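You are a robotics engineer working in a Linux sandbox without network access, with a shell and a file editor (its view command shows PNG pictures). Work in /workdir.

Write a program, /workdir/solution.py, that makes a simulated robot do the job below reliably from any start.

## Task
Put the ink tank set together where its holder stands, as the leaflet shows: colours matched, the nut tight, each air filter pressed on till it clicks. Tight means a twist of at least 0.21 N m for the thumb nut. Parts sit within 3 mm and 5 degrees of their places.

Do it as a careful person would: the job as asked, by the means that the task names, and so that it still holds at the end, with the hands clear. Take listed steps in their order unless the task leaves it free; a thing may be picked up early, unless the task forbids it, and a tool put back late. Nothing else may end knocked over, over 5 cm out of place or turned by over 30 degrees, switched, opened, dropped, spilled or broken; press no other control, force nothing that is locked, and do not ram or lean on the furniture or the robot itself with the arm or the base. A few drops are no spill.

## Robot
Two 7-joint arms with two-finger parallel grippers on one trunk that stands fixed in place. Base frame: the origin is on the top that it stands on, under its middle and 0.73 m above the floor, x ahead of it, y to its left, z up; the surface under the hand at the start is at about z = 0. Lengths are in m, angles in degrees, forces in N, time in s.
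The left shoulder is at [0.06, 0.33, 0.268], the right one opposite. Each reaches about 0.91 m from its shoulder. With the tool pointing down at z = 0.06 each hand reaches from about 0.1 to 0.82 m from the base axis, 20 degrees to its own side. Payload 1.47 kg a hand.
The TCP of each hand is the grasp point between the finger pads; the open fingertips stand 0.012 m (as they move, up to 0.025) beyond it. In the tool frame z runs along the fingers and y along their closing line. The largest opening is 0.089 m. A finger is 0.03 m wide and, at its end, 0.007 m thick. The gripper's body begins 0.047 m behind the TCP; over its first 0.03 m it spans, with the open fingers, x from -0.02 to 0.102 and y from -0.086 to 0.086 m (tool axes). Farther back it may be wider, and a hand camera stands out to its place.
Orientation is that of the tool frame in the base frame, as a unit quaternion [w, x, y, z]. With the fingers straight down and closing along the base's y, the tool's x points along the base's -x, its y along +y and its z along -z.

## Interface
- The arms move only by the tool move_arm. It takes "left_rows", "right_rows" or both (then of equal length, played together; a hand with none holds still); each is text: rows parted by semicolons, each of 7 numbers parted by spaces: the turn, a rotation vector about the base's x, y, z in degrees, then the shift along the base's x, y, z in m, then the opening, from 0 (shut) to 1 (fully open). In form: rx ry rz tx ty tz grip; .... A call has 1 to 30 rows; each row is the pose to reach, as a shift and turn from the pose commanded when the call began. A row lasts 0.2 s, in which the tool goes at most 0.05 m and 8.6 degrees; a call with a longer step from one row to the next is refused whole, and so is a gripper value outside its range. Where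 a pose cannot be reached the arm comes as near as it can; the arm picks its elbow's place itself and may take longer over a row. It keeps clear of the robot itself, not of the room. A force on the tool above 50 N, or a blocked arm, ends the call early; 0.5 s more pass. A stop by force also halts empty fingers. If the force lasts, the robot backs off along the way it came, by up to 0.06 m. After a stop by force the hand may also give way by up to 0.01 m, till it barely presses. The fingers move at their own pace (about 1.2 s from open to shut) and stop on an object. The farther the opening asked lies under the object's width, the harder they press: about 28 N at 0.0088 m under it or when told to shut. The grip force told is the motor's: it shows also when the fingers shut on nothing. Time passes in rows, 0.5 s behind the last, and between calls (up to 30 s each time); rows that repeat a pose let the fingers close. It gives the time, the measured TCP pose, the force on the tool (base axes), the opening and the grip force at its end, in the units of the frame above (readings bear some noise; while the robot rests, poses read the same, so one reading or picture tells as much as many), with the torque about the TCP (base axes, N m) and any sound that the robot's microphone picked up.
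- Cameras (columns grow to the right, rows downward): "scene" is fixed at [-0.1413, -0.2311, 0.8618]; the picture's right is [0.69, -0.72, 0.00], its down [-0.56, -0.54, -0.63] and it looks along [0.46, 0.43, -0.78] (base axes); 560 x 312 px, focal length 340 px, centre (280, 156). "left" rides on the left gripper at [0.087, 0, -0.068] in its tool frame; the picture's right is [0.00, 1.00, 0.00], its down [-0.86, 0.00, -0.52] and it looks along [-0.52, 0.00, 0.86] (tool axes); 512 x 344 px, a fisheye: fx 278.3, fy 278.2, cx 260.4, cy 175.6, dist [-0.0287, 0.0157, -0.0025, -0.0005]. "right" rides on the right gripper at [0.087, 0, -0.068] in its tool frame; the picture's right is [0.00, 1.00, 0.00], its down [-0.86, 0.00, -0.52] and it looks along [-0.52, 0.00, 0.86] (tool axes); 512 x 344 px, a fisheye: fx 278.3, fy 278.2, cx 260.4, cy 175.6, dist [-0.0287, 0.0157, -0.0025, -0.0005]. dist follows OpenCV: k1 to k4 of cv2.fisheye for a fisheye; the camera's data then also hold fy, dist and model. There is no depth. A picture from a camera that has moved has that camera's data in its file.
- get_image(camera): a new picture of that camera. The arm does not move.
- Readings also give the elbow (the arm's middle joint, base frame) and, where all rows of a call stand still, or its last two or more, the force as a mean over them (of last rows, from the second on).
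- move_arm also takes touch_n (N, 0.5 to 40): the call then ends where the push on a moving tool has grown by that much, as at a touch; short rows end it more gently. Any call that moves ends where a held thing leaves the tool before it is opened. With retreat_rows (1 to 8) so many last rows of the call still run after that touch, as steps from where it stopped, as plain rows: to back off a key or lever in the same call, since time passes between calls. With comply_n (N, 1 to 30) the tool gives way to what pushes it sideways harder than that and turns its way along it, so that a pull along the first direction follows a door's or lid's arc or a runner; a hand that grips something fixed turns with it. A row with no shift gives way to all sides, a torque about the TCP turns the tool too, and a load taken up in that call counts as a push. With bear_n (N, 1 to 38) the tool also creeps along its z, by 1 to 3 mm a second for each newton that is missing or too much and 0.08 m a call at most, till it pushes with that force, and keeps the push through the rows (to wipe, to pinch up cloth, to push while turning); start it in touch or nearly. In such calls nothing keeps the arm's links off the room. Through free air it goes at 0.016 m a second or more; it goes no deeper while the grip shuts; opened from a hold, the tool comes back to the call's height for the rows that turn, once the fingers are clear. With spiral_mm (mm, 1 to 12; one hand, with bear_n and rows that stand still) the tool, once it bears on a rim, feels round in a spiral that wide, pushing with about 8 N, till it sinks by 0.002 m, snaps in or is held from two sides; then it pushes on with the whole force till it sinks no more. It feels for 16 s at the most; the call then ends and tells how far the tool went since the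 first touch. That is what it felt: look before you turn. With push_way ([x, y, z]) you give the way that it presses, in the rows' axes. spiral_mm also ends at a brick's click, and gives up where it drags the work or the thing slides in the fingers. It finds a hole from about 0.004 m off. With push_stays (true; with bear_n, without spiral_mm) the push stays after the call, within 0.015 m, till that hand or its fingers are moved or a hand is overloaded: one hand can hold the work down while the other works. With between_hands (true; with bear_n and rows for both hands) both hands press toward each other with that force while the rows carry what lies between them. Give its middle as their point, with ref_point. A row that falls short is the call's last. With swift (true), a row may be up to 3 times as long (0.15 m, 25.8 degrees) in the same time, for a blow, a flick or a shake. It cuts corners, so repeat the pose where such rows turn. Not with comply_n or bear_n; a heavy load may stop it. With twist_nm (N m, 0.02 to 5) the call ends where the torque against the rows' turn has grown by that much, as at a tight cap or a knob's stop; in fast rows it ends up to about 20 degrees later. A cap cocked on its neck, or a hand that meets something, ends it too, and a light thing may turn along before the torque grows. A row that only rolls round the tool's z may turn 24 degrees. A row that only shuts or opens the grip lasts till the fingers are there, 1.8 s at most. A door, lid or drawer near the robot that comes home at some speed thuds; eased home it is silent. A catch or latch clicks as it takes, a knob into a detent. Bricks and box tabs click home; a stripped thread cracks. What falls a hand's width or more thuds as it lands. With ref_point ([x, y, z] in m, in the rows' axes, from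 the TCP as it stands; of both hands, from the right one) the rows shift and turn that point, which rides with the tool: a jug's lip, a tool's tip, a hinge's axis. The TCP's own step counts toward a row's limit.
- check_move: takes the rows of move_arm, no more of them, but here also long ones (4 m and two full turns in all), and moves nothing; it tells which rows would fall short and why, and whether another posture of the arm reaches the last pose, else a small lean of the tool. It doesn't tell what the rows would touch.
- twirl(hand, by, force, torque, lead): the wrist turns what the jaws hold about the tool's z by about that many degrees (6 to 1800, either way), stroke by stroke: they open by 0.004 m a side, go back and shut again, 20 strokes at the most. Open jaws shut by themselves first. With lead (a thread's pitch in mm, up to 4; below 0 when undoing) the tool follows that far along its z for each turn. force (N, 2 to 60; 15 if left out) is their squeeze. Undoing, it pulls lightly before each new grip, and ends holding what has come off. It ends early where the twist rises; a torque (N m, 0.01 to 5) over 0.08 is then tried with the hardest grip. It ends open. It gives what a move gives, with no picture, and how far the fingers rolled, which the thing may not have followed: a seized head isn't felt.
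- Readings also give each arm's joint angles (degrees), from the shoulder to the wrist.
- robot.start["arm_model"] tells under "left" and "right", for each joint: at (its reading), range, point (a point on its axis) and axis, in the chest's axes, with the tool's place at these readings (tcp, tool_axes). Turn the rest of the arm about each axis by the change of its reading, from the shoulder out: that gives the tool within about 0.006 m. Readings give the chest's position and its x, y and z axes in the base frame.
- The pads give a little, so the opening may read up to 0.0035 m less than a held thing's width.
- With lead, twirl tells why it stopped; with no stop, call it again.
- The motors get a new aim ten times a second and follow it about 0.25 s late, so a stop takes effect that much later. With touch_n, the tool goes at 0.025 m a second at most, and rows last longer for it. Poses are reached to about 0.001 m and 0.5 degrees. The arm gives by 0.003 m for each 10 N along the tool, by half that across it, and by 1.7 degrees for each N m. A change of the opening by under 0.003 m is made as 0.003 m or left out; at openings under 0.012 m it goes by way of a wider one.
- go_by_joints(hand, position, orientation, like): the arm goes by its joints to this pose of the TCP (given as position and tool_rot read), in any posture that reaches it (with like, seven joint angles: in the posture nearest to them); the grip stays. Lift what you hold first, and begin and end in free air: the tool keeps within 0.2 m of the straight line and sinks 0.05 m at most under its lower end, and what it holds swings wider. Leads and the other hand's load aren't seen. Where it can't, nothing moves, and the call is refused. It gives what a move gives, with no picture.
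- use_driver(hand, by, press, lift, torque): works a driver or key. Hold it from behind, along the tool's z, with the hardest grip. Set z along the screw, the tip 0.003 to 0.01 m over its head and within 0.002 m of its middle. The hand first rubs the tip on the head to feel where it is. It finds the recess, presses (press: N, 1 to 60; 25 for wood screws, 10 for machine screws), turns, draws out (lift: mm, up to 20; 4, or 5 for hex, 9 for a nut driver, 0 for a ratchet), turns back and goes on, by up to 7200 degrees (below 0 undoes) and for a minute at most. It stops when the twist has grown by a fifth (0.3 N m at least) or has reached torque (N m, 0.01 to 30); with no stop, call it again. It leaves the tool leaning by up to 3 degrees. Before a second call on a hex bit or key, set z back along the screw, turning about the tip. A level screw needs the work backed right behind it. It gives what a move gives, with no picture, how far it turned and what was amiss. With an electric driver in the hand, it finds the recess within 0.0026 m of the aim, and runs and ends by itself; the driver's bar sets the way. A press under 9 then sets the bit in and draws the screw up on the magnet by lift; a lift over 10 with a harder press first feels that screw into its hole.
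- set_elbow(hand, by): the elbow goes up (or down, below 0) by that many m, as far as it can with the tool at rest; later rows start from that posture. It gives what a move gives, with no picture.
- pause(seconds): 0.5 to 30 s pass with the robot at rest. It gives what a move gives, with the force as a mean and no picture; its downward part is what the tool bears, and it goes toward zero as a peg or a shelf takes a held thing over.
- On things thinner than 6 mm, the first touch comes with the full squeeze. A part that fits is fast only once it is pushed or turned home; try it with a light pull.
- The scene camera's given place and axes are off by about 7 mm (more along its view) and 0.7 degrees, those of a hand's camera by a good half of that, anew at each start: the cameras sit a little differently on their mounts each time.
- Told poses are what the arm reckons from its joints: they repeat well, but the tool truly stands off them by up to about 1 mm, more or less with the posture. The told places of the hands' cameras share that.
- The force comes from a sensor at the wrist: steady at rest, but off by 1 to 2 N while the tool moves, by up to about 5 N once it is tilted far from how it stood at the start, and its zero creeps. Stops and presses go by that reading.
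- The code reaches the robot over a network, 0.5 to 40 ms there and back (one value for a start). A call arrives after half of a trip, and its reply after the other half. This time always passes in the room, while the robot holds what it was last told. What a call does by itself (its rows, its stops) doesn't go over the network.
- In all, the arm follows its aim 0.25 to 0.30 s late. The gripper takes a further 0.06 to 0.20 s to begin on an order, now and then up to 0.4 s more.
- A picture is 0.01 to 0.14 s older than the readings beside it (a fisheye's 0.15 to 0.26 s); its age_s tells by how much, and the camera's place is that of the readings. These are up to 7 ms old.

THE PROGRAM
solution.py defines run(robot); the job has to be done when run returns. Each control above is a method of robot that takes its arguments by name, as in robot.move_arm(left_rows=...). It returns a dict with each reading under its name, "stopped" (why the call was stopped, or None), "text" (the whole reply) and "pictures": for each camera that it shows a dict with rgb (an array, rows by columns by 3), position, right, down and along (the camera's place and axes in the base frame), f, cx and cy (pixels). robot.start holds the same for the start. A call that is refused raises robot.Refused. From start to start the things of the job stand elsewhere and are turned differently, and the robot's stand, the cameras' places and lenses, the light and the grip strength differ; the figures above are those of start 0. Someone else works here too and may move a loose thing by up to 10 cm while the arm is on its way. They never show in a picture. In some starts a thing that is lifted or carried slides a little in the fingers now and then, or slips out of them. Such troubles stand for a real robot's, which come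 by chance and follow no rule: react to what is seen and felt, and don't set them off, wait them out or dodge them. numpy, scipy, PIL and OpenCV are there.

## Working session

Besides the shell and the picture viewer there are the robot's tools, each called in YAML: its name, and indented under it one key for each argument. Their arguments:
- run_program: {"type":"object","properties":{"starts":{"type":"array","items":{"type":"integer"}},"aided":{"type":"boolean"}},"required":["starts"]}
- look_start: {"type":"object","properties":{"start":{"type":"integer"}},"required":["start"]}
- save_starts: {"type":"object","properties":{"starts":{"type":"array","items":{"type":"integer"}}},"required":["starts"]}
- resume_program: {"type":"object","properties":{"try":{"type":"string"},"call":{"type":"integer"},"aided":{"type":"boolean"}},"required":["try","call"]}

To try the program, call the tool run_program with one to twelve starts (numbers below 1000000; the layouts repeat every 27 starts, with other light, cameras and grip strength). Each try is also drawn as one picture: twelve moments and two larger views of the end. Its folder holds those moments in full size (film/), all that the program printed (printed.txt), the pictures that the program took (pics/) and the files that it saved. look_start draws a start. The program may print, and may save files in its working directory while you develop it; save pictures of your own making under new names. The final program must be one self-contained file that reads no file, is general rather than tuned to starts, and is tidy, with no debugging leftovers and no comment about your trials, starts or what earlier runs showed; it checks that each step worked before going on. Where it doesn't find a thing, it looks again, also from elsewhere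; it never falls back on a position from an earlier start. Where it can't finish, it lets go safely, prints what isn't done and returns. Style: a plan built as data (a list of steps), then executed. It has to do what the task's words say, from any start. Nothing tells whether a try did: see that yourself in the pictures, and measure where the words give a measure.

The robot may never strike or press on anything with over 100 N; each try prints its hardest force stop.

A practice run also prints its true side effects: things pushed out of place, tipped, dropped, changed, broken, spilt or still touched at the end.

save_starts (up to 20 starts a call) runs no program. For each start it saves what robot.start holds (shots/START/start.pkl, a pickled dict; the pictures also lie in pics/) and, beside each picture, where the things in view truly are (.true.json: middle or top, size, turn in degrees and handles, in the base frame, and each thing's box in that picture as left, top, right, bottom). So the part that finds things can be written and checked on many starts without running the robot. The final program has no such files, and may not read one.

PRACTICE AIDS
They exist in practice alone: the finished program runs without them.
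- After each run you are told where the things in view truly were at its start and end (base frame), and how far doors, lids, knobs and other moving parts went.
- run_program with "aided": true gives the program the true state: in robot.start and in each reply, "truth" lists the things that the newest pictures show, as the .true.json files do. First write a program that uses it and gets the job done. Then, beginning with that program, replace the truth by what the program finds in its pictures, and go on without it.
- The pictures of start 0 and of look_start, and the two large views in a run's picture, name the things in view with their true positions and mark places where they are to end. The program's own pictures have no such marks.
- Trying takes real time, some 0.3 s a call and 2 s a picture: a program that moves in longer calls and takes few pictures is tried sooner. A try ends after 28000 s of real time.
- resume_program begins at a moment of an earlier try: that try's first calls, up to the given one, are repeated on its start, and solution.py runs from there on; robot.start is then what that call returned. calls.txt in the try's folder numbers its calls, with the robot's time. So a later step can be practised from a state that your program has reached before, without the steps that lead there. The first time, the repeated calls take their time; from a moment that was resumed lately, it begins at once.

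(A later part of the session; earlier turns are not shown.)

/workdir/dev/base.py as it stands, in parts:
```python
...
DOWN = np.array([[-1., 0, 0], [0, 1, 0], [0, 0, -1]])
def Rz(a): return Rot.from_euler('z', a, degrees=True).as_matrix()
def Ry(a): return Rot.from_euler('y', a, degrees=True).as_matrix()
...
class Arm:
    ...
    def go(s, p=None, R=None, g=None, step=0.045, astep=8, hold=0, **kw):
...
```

View /tmp/m0.png

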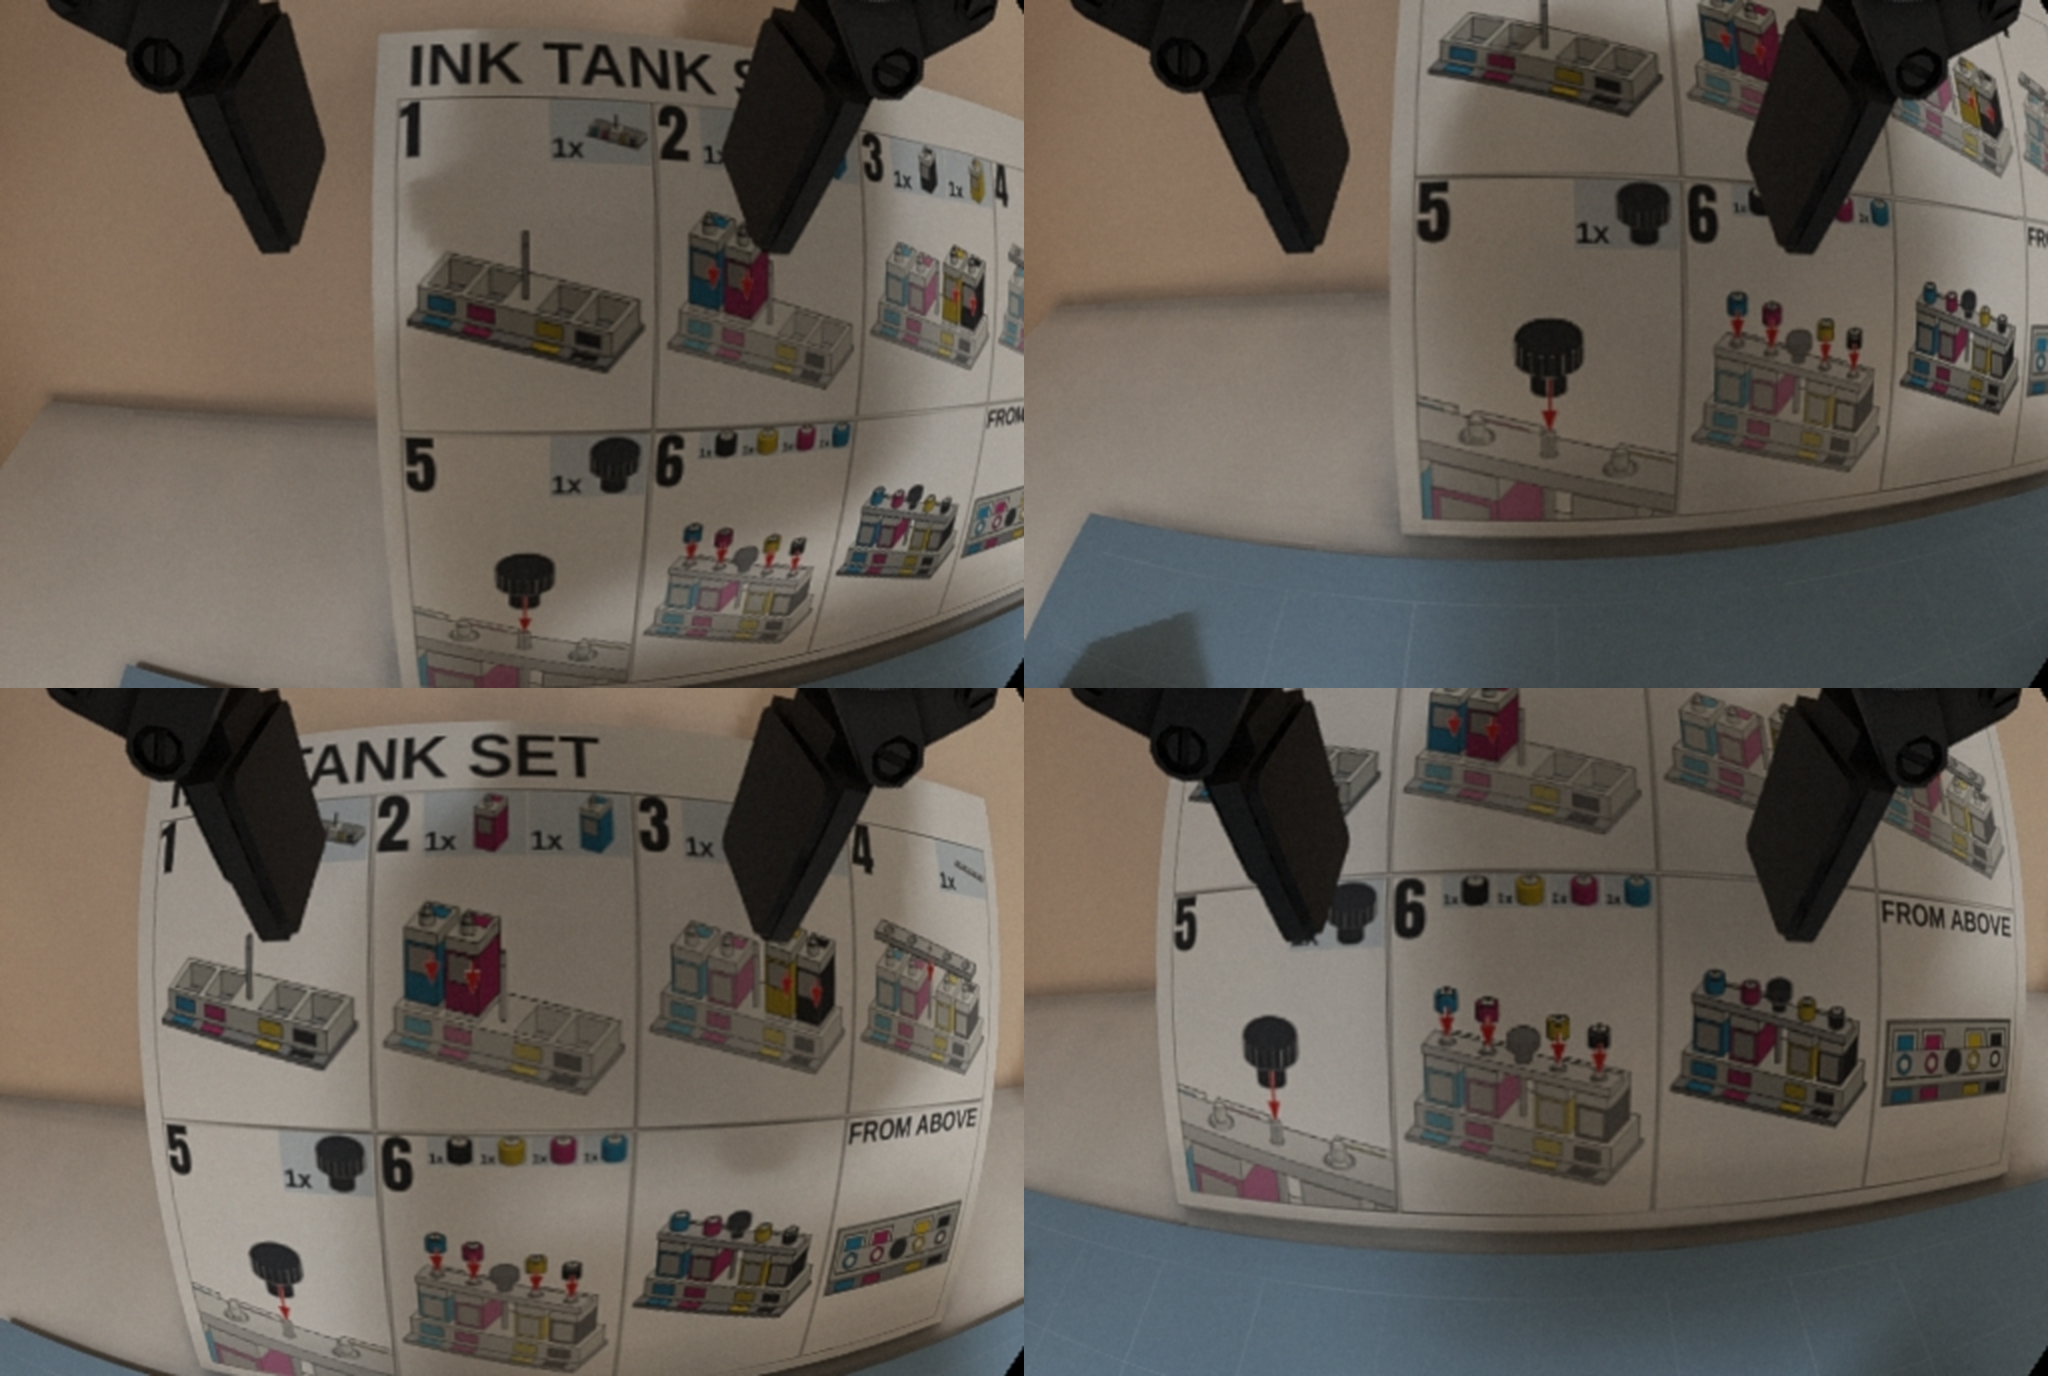

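View /tmp/m1.png

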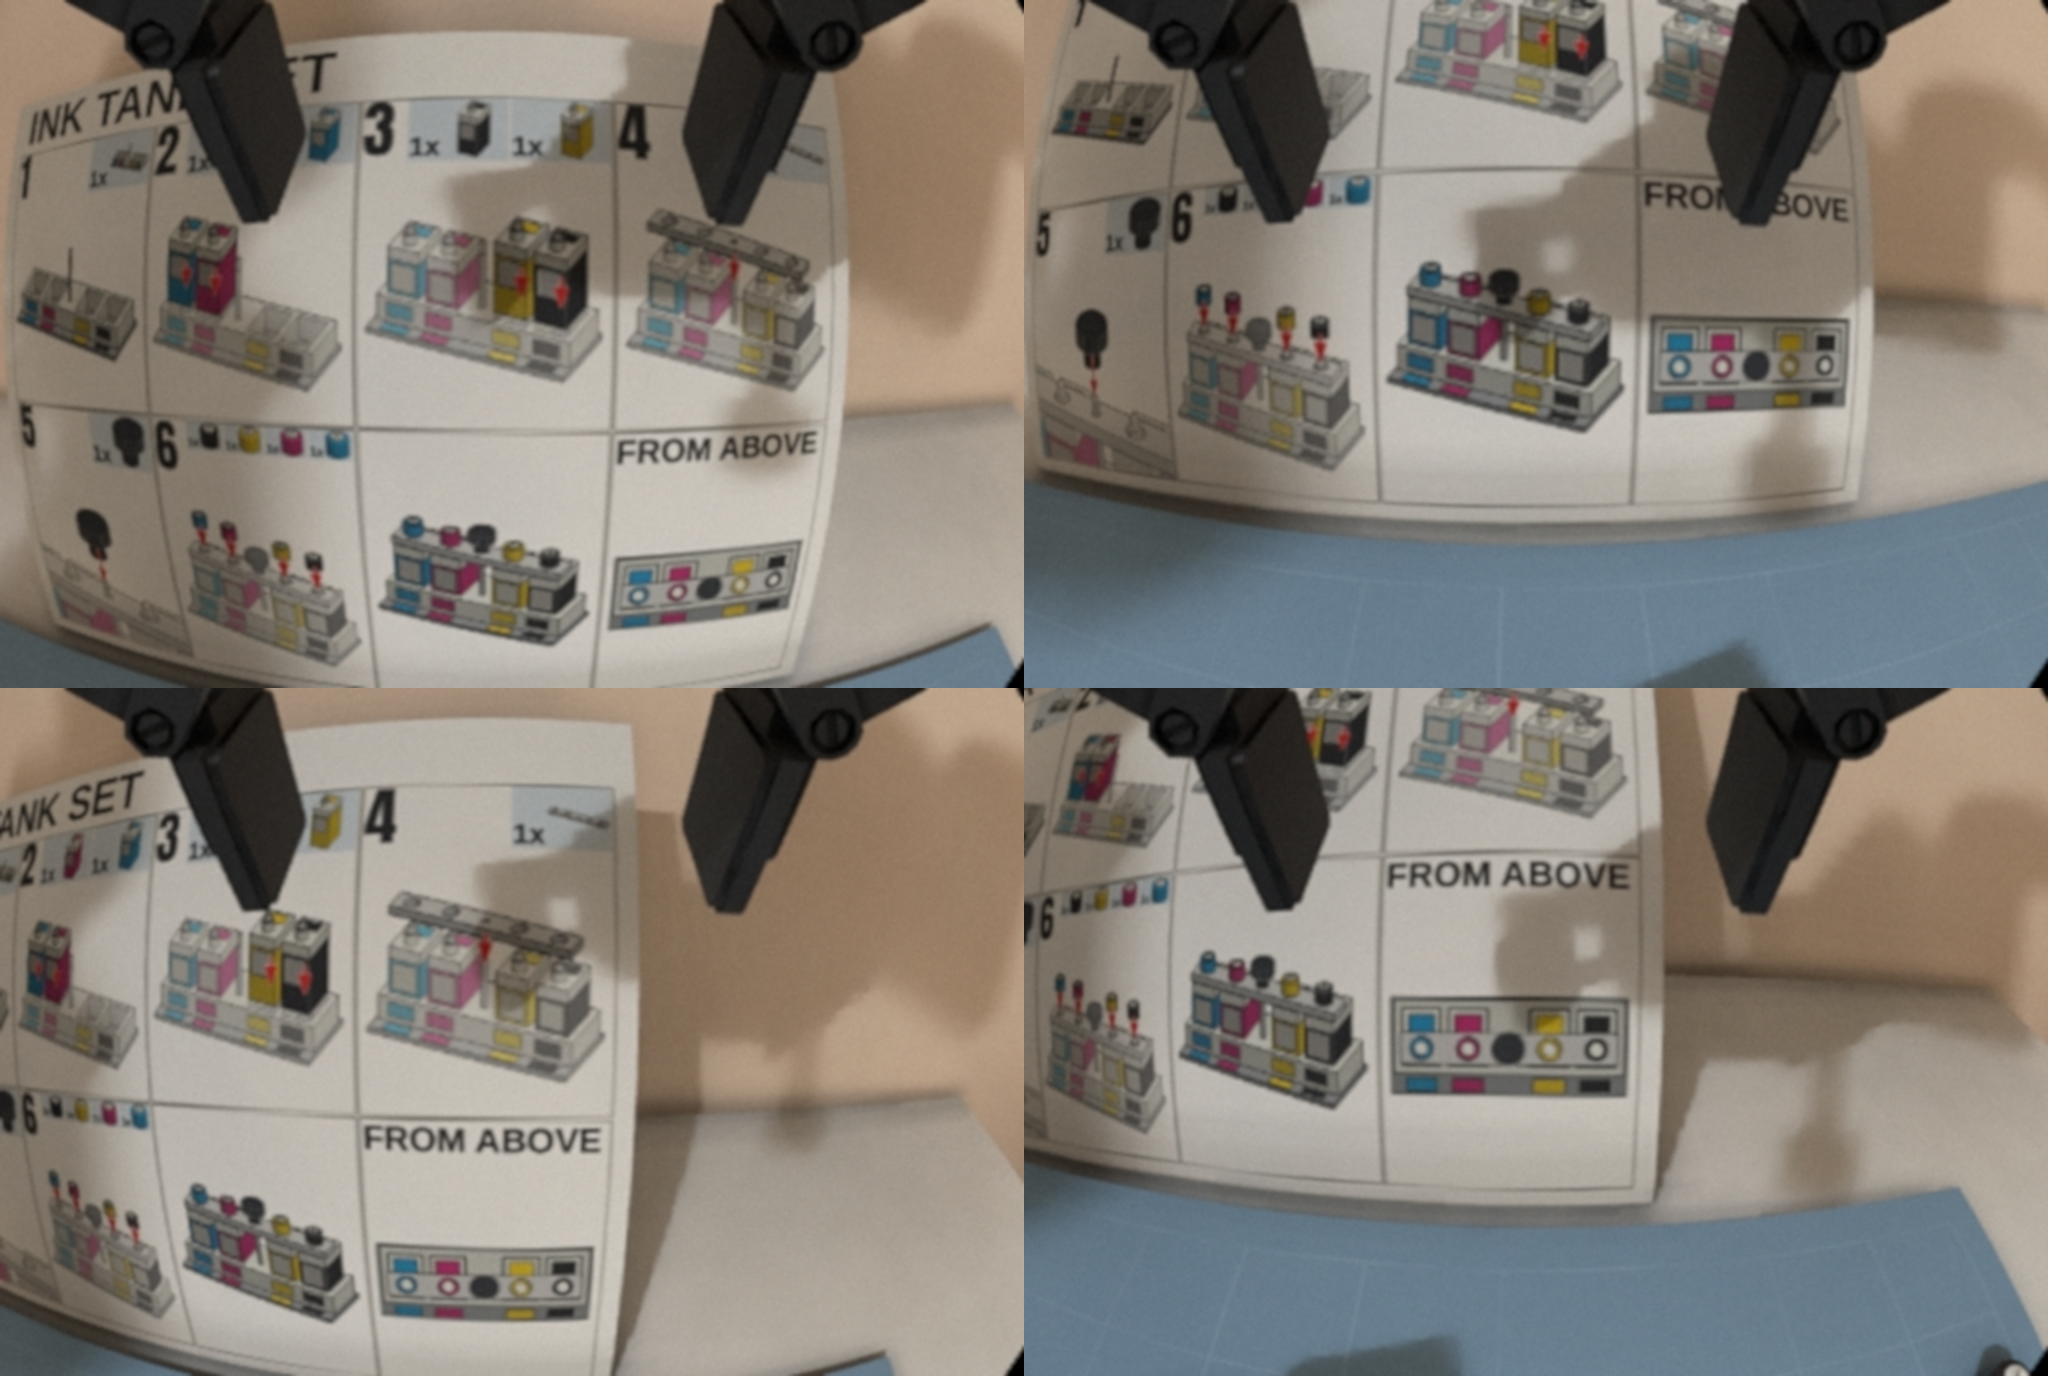

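View /tmp/m2.png

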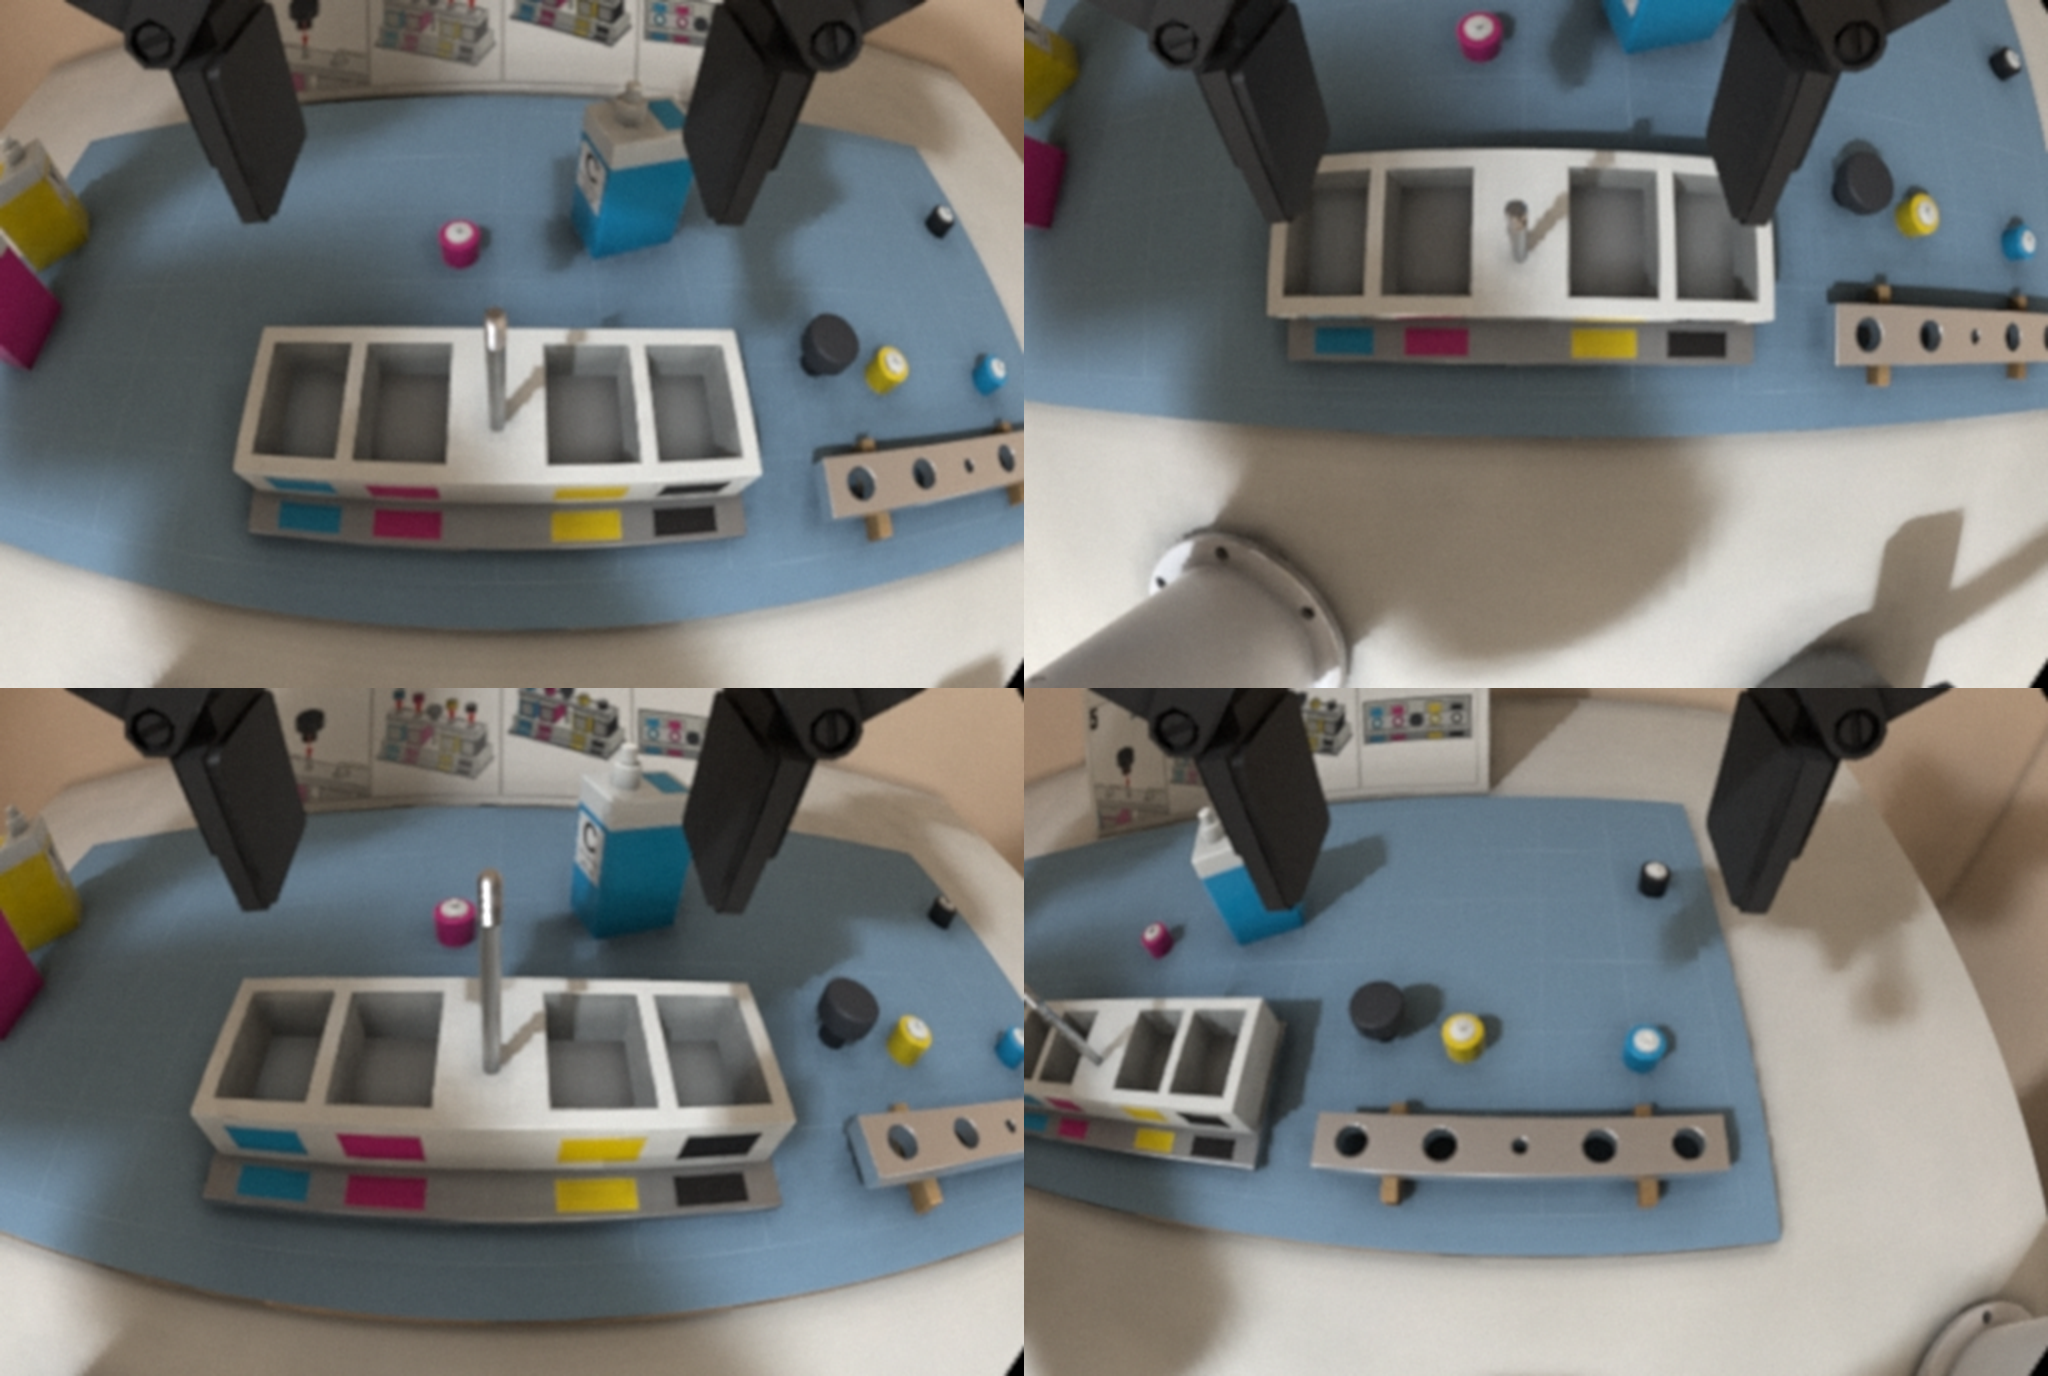

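View /tmp/m3.png

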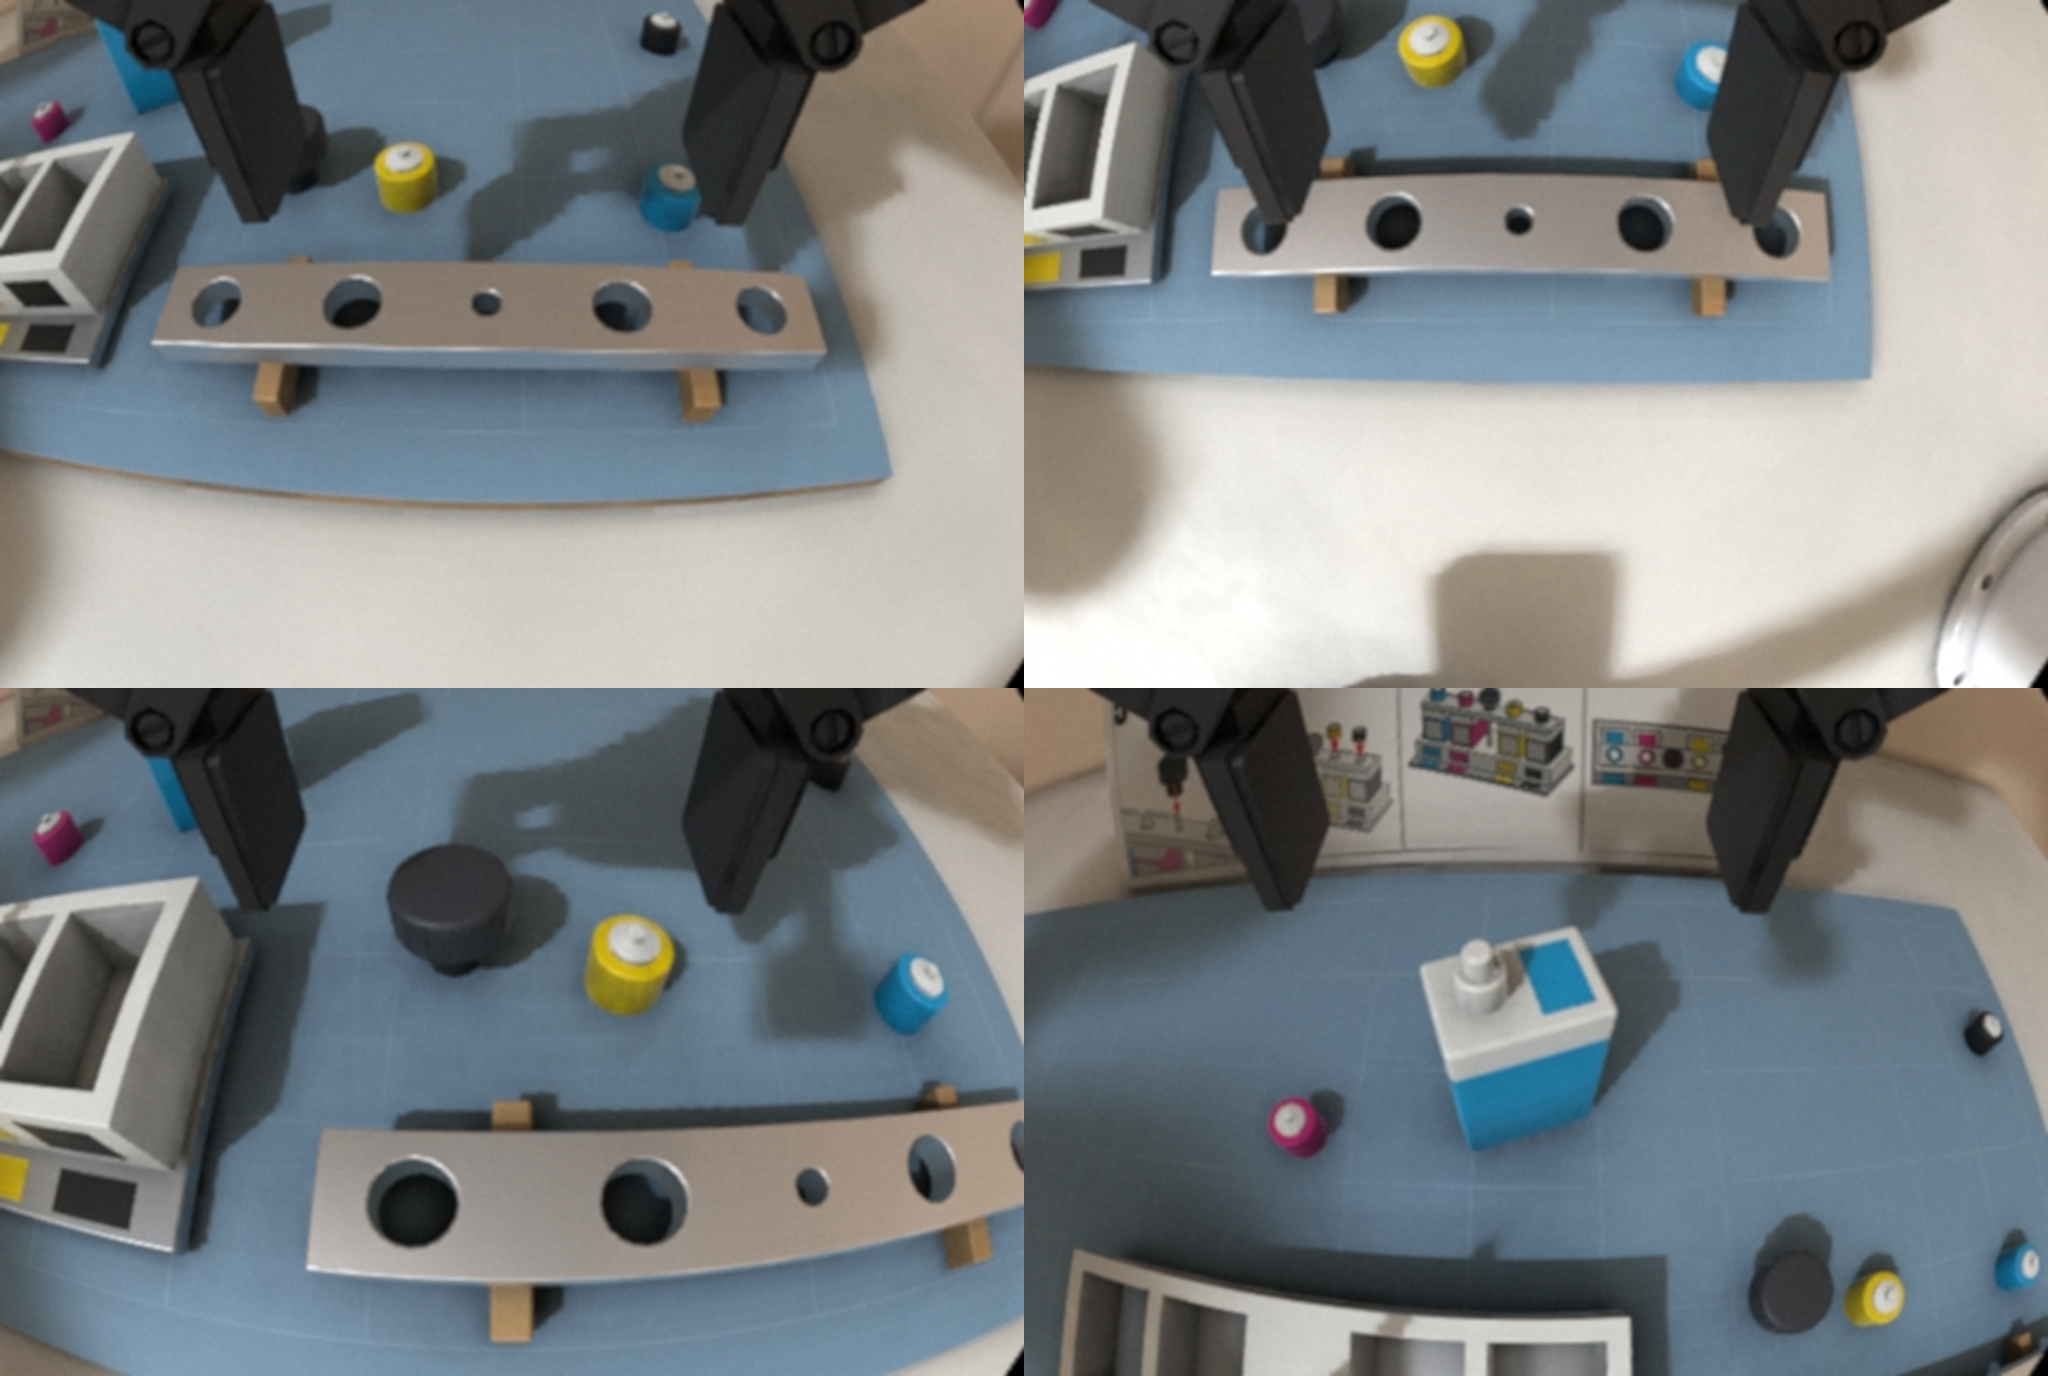

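View /workdir/runs/003_start0/film.png

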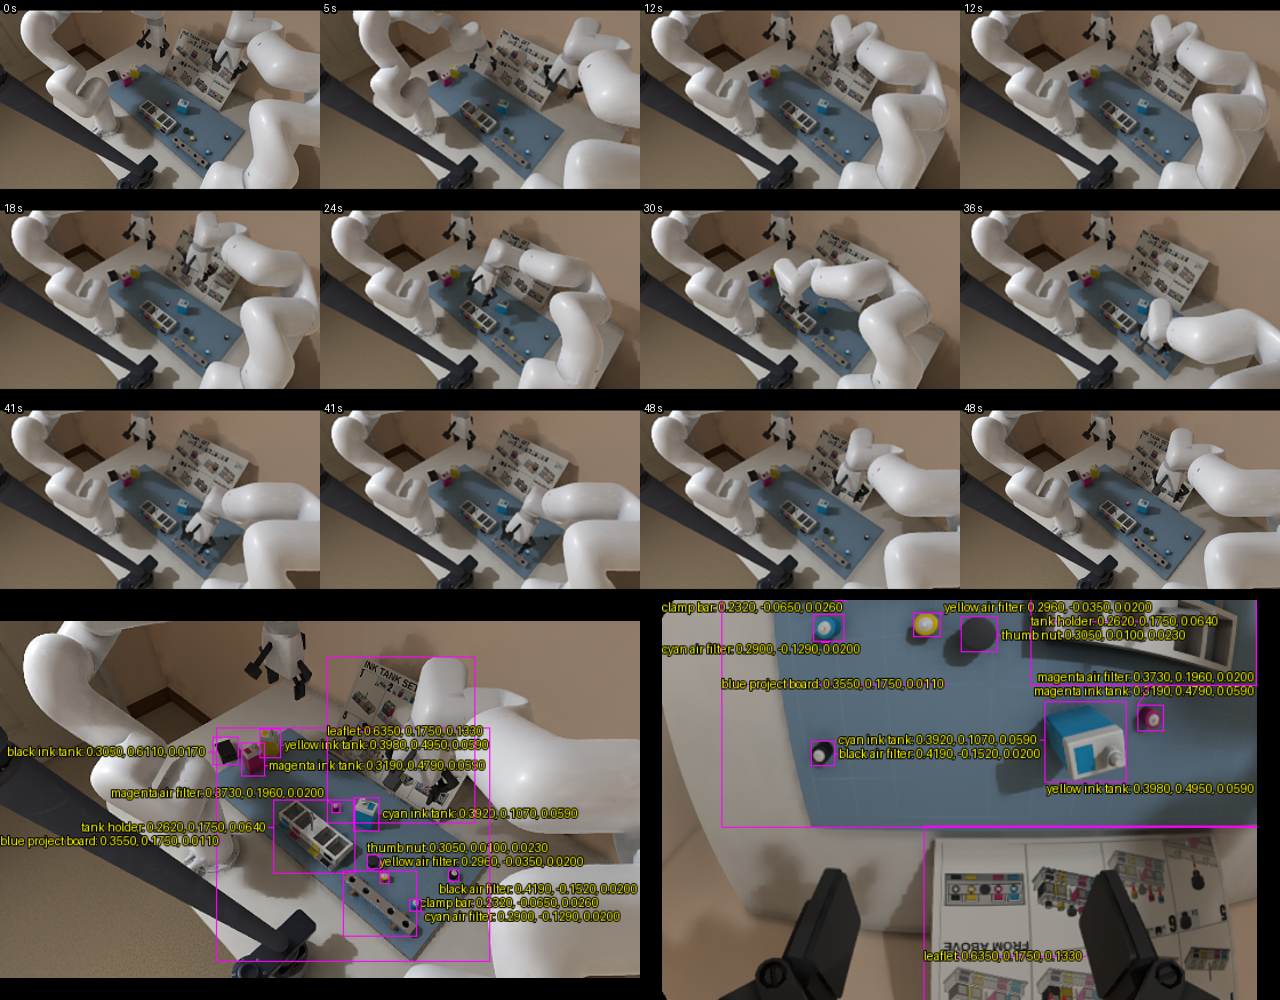

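```bash
cd /workdir
cat > dev/e2.py <<'EOF'
import pickle
LOG = []
def snap(robot, A, tag, cam=None):
    o = robot.pause(seconds=0.5)
    im = robot.get_image(camera=cam or A.h)
    LOG.append(dict(tag=tag, cam=cam or A.h, read={k: v for k, v in o.items() if k != 'pictures'}, pic=im['pictures'][cam or A.h], truth=im.get('truth')))
    pickle.dump(LOG, open('log.pkl', 'wb'))
def lookpose(target, dist, az, el, off=0):
    R = Rz(az) @ Ry(-(90 - el - 31.2) + off) @ DOWN
    v = Rz(az) @ np.array([math.cos(math.radians(el)), 0, -math.sin(math.radians(el))])
    c = np.array(target) - dist * v
    return c - R @ np.array([0.087, 0, -0.068]), R
def hop(A, p, R, z=0.2):
    A.go([A.p[0], A.p[1], max(z, A.p[2])])
    A.go([p[0], p[1], max(z, p[2])], R)
    A.go(p, R)
def run(robot):
    L, Rr = Arm(robot, 'left'), Arm(robot, 'right')
    Rr.go([0.4, -0.2, 0.3], DOWN)
    H = [0.268, 0.175, 0.05]
    for az, el, d in ((-30, 60, 0.22), (-90, 60, 0.22), (-90, 85, 0.22), (-150, 55, 0.22), (-180, 60, 0.22), (-180, 40, 0.24), (-120, 45, 0.25)):
        p, R = lookpose(H, d, az, el)
        hop(L, p, R, 0.18); snap(robot, L, 'holder')
    for az, el, d in ((-120, 70, 0.2), (-60, 70, 0.2), (0, 70, 0.2), (60, 70, 0.2)):
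        p, R = lookpose([0.305, 0.611, 0.017], d, az, el)
        hop(L, p, R, 0.18); snap(robot, L, 'blacklying')
    L.go([0.35, 0.45, 0.3], DOWN)
    for az, el, d in ((0, 60, 0.22), (0, 88, 0.22), (45, 50, 0.24), (90, 60, 0.22), (90, 85, 0.22), (150, 60, 0.22), (180, 60, 0.22)):
        p, R = lookpose(H, d, az, el)
        hop(Rr, p, R, 0.18); snap(robot, Rr, 'holder')
    T = [0.392, 0.107, 0.07]
    for az, el, d in ((150, 65, 0.17), (90, 35, 0.17), (45, 35, 0.17), (0, 70, 0.17), (90, 85, 0.17), (70, 20, 0.17)):
        p, R = lookpose(T, d, az, el)
        hop(Rr, p, R, 0.18); snap(robot, Rr, 'cyantank')
    T = [0.30, -0.01, 0.02]
    for az, el, d in ((90, 70, 0.16), (45, 35, 0.17), (0, 35, 0.17), (0, 85, 0.16)):
        p, R = lookpose(T, d, az, el)
        hop(Rr, p, R, 0.15); snap(robot, Rr, 'nut')
    T = [0.232, -0.065, 0.03]
    for az, el, d in ((0, 60, 0.17), (90, 60, 0.2), (170, 60, 0.17)):
        p, R = lookpose(T, d, az, el)
        hop(Rr, p, R, 0.15); snap(robot, Rr, 'bar')
    # gripper seen by the other hand
    hop(Rr, [0.35, -0.05, 0.25], Rz(90) @ DOWN)
    p, R = lookpose([0.35, -0.05, 0.31], 0.33, -90, 10)
    hop(L, p, R, 0.25)
    for yaw in (90, 0, -20):
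        for g in (1, 0.6, 0.25, 0):
            Rr.go(R=Rz(yaw) @ DOWN, g=g, hold=6)
            snap(robot, Rr, 'grip %d %.2f' % (yaw, g), 'left')
            if yaw == 90: snap(robot, Rr, 'own %.2f' % g)
EOF
cat dev/base.py dev/e2.py > solution.py
```

```text
(no output)
```

run_program:
  starts: [0]
  aided: true

```text
start 0: the program ran to its end; ended at 191 s after 207 calls; force stops 0; side effects: none; picture: runs/004_start0/film.png
truly, at the start (base frame, m): cyan ink tank middle [0.392, 0.107, 0.059], turned -162.0 degrees; magenta ink tank middle [0.319, 0.479, 0.059], turned 83.0 degrees; yellow ink tank middle [0.398, 0.495, 0.059], turned 32.0 degrees; black ink tank middle [0.305, 0.611, 0.017], turned 105.0 degrees; clamp bar middle [0.232, -0.065, 0.026], turned -90.0 degrees; cyan air filter middle [0.29, -0.129, 0.02], turned 146.0 degrees; magenta air filter middle [0.373, 0.196, 0.02], turned -94.0 degrees; yellow air filter middle [0.296, -0.035, 0.02], turned -148.0 degrees; black air filter middle [0.419, -0.152, 0.02], turned 17.0 degrees; thumb nut middle [0.305, 0.01, 0.023], turned -180.0 degrees; leaflet middle [0.635, 0.175, 0.133], turned -90.0 degrees; blue project board middle [0.355, 0.175, 0.011], turned -90.0 degrees; tank holder middle [0.262, 0.175, 0.064], turned -90.0 degrees
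truly, at the end (base frame, m): cyan ink tank middle [0.392, 0.107, 0.059], turned -162.0 degrees; magenta ink tank middle [0.342, 0.541, 0.036], turned 169.0 degrees; yellow ink tank middle [0.398, 0.495, 0.059], turned 32.0 degrees; black ink tank middle [0.304, 0.613, 0.017], turned -132.0 degrees; clamp bar middle [0.232, -0.065, 0.026], turned -90.0 degrees; cyan air filter middle [0.29, -0.129, 0.02], turned 146.0 degrees; magenta air filter middle [0.373, 0.196, 0.02], turned -94.0 degrees; yellow air filter middle [0.296, -0.035, 0.02], turned -148.0 degrees; black air filter middle [0.419, -0.152, 0.02], turned 17.0 degrees; thumb nut middle [0.305, 0.01, 0.023], turned 180.0 degrees; tank holder middle [0.262, 0.175, 0.064], turned -90.0 degrees; blue project board middle [0.355, 0.175, 0.011], turned -90.0 degrees; leaflet middle [0.635, 0.175, 0.133], turned -90.0 degrees
  ! left stopped None want [0.2982 0.1924 0.18  ] got [0.2797 0.1657 0.1816]
  ! left stopped None want [0.2982 0.1924 0.1681] got [0.2788 0.1648 0.1817]
  ! left stopped None want [0.2924 0.175  0.18  ] got [0.2781 0.166  0.1826]
  ! left stopped None want [0.2924 0.175  0.1707] got [0.2775 0.1651 0.1827]
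  ! left stopped None want [0.3476 0.175  0.18  ] got [0.2774 0.1649 0.1837]
  ! left stopped None want [0.3476 0.175  0.1679] got [0.2766 0.1644 0.1844]
  ! left stopped None want [0.306  0.2409 0.1815] got [0.2761 0.1654 0.1854]
  ! left stopped None want [0.306  0.2409 0.1815] got [0.276  0.1667 0.1865]
  ! left stopped None want [0.3031 0.6078 0.18  ] got [0.2752 0.1771 0.1878]
  ! left stopped None want [0.3031 0.6078 0.1213] got [0.2742 0.1821 0.1878]
  ! left stopped None want [0.3069 0.6078 0.18  ] got [0.2775 0.2348 0.1885]
  ! left stopped None want [0.3069 0.6078 0.1213] got [0.2774 0.2445 0.1879]
  ! right stopped None want [0.2892 0.1628 0.18  ] got [0.2681 0.2014 0.18  ]
  ! right stopped None want [0.2892 0.1628 0.1707] got [0.2692 0.2006 0.1797]
  ! right stopped None want [0.2924 0.175  0.18  ] got [0.2692 0.1995 0.1801]
  ! right stopped None want [0.2924 0.175  0.1707] got [0.2693 0.1995 0.18  ]
  ! right stopped None want [0.3857 0.1107 0.18  ] got [0.2696 0.1978 0.179 ]
  ! right stopped None want [0.3857 0.1107 0.1471] got [0.2702 0.1969 0.1787]
  ! right stopped None want [0.392  0.0748 0.18  ] got [0.3896 0.077  0.1802]
  ! right stopped None want [0.392  0.0748 0.1404] got [0.3901 0.0764 0.1739]
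  ! right stopped None want [0.392  0.1402 0.18  ] got [0.3938 0.1359 0.1806]
  ! right stopped None want [0.392  0.1402 0.1399] got [0.3929 0.1358 0.1786]
  ! right stopped None want [ 0.2315 -0.0649  0.15  ] got [ 0.2304 -0.0737  0.1504]
  ! right stopped None want [ 0.2315 -0.0649  0.1074] got [ 0.2303 -0.0738  0.1504]
  ! left stopped None want [0.35   0.1665 0.388 ] got [0.3494 0.1935 0.3801]
  ! left stopped None want [0.35   0.1665 0.388 ] got [0.349  0.1903 0.3822]
```

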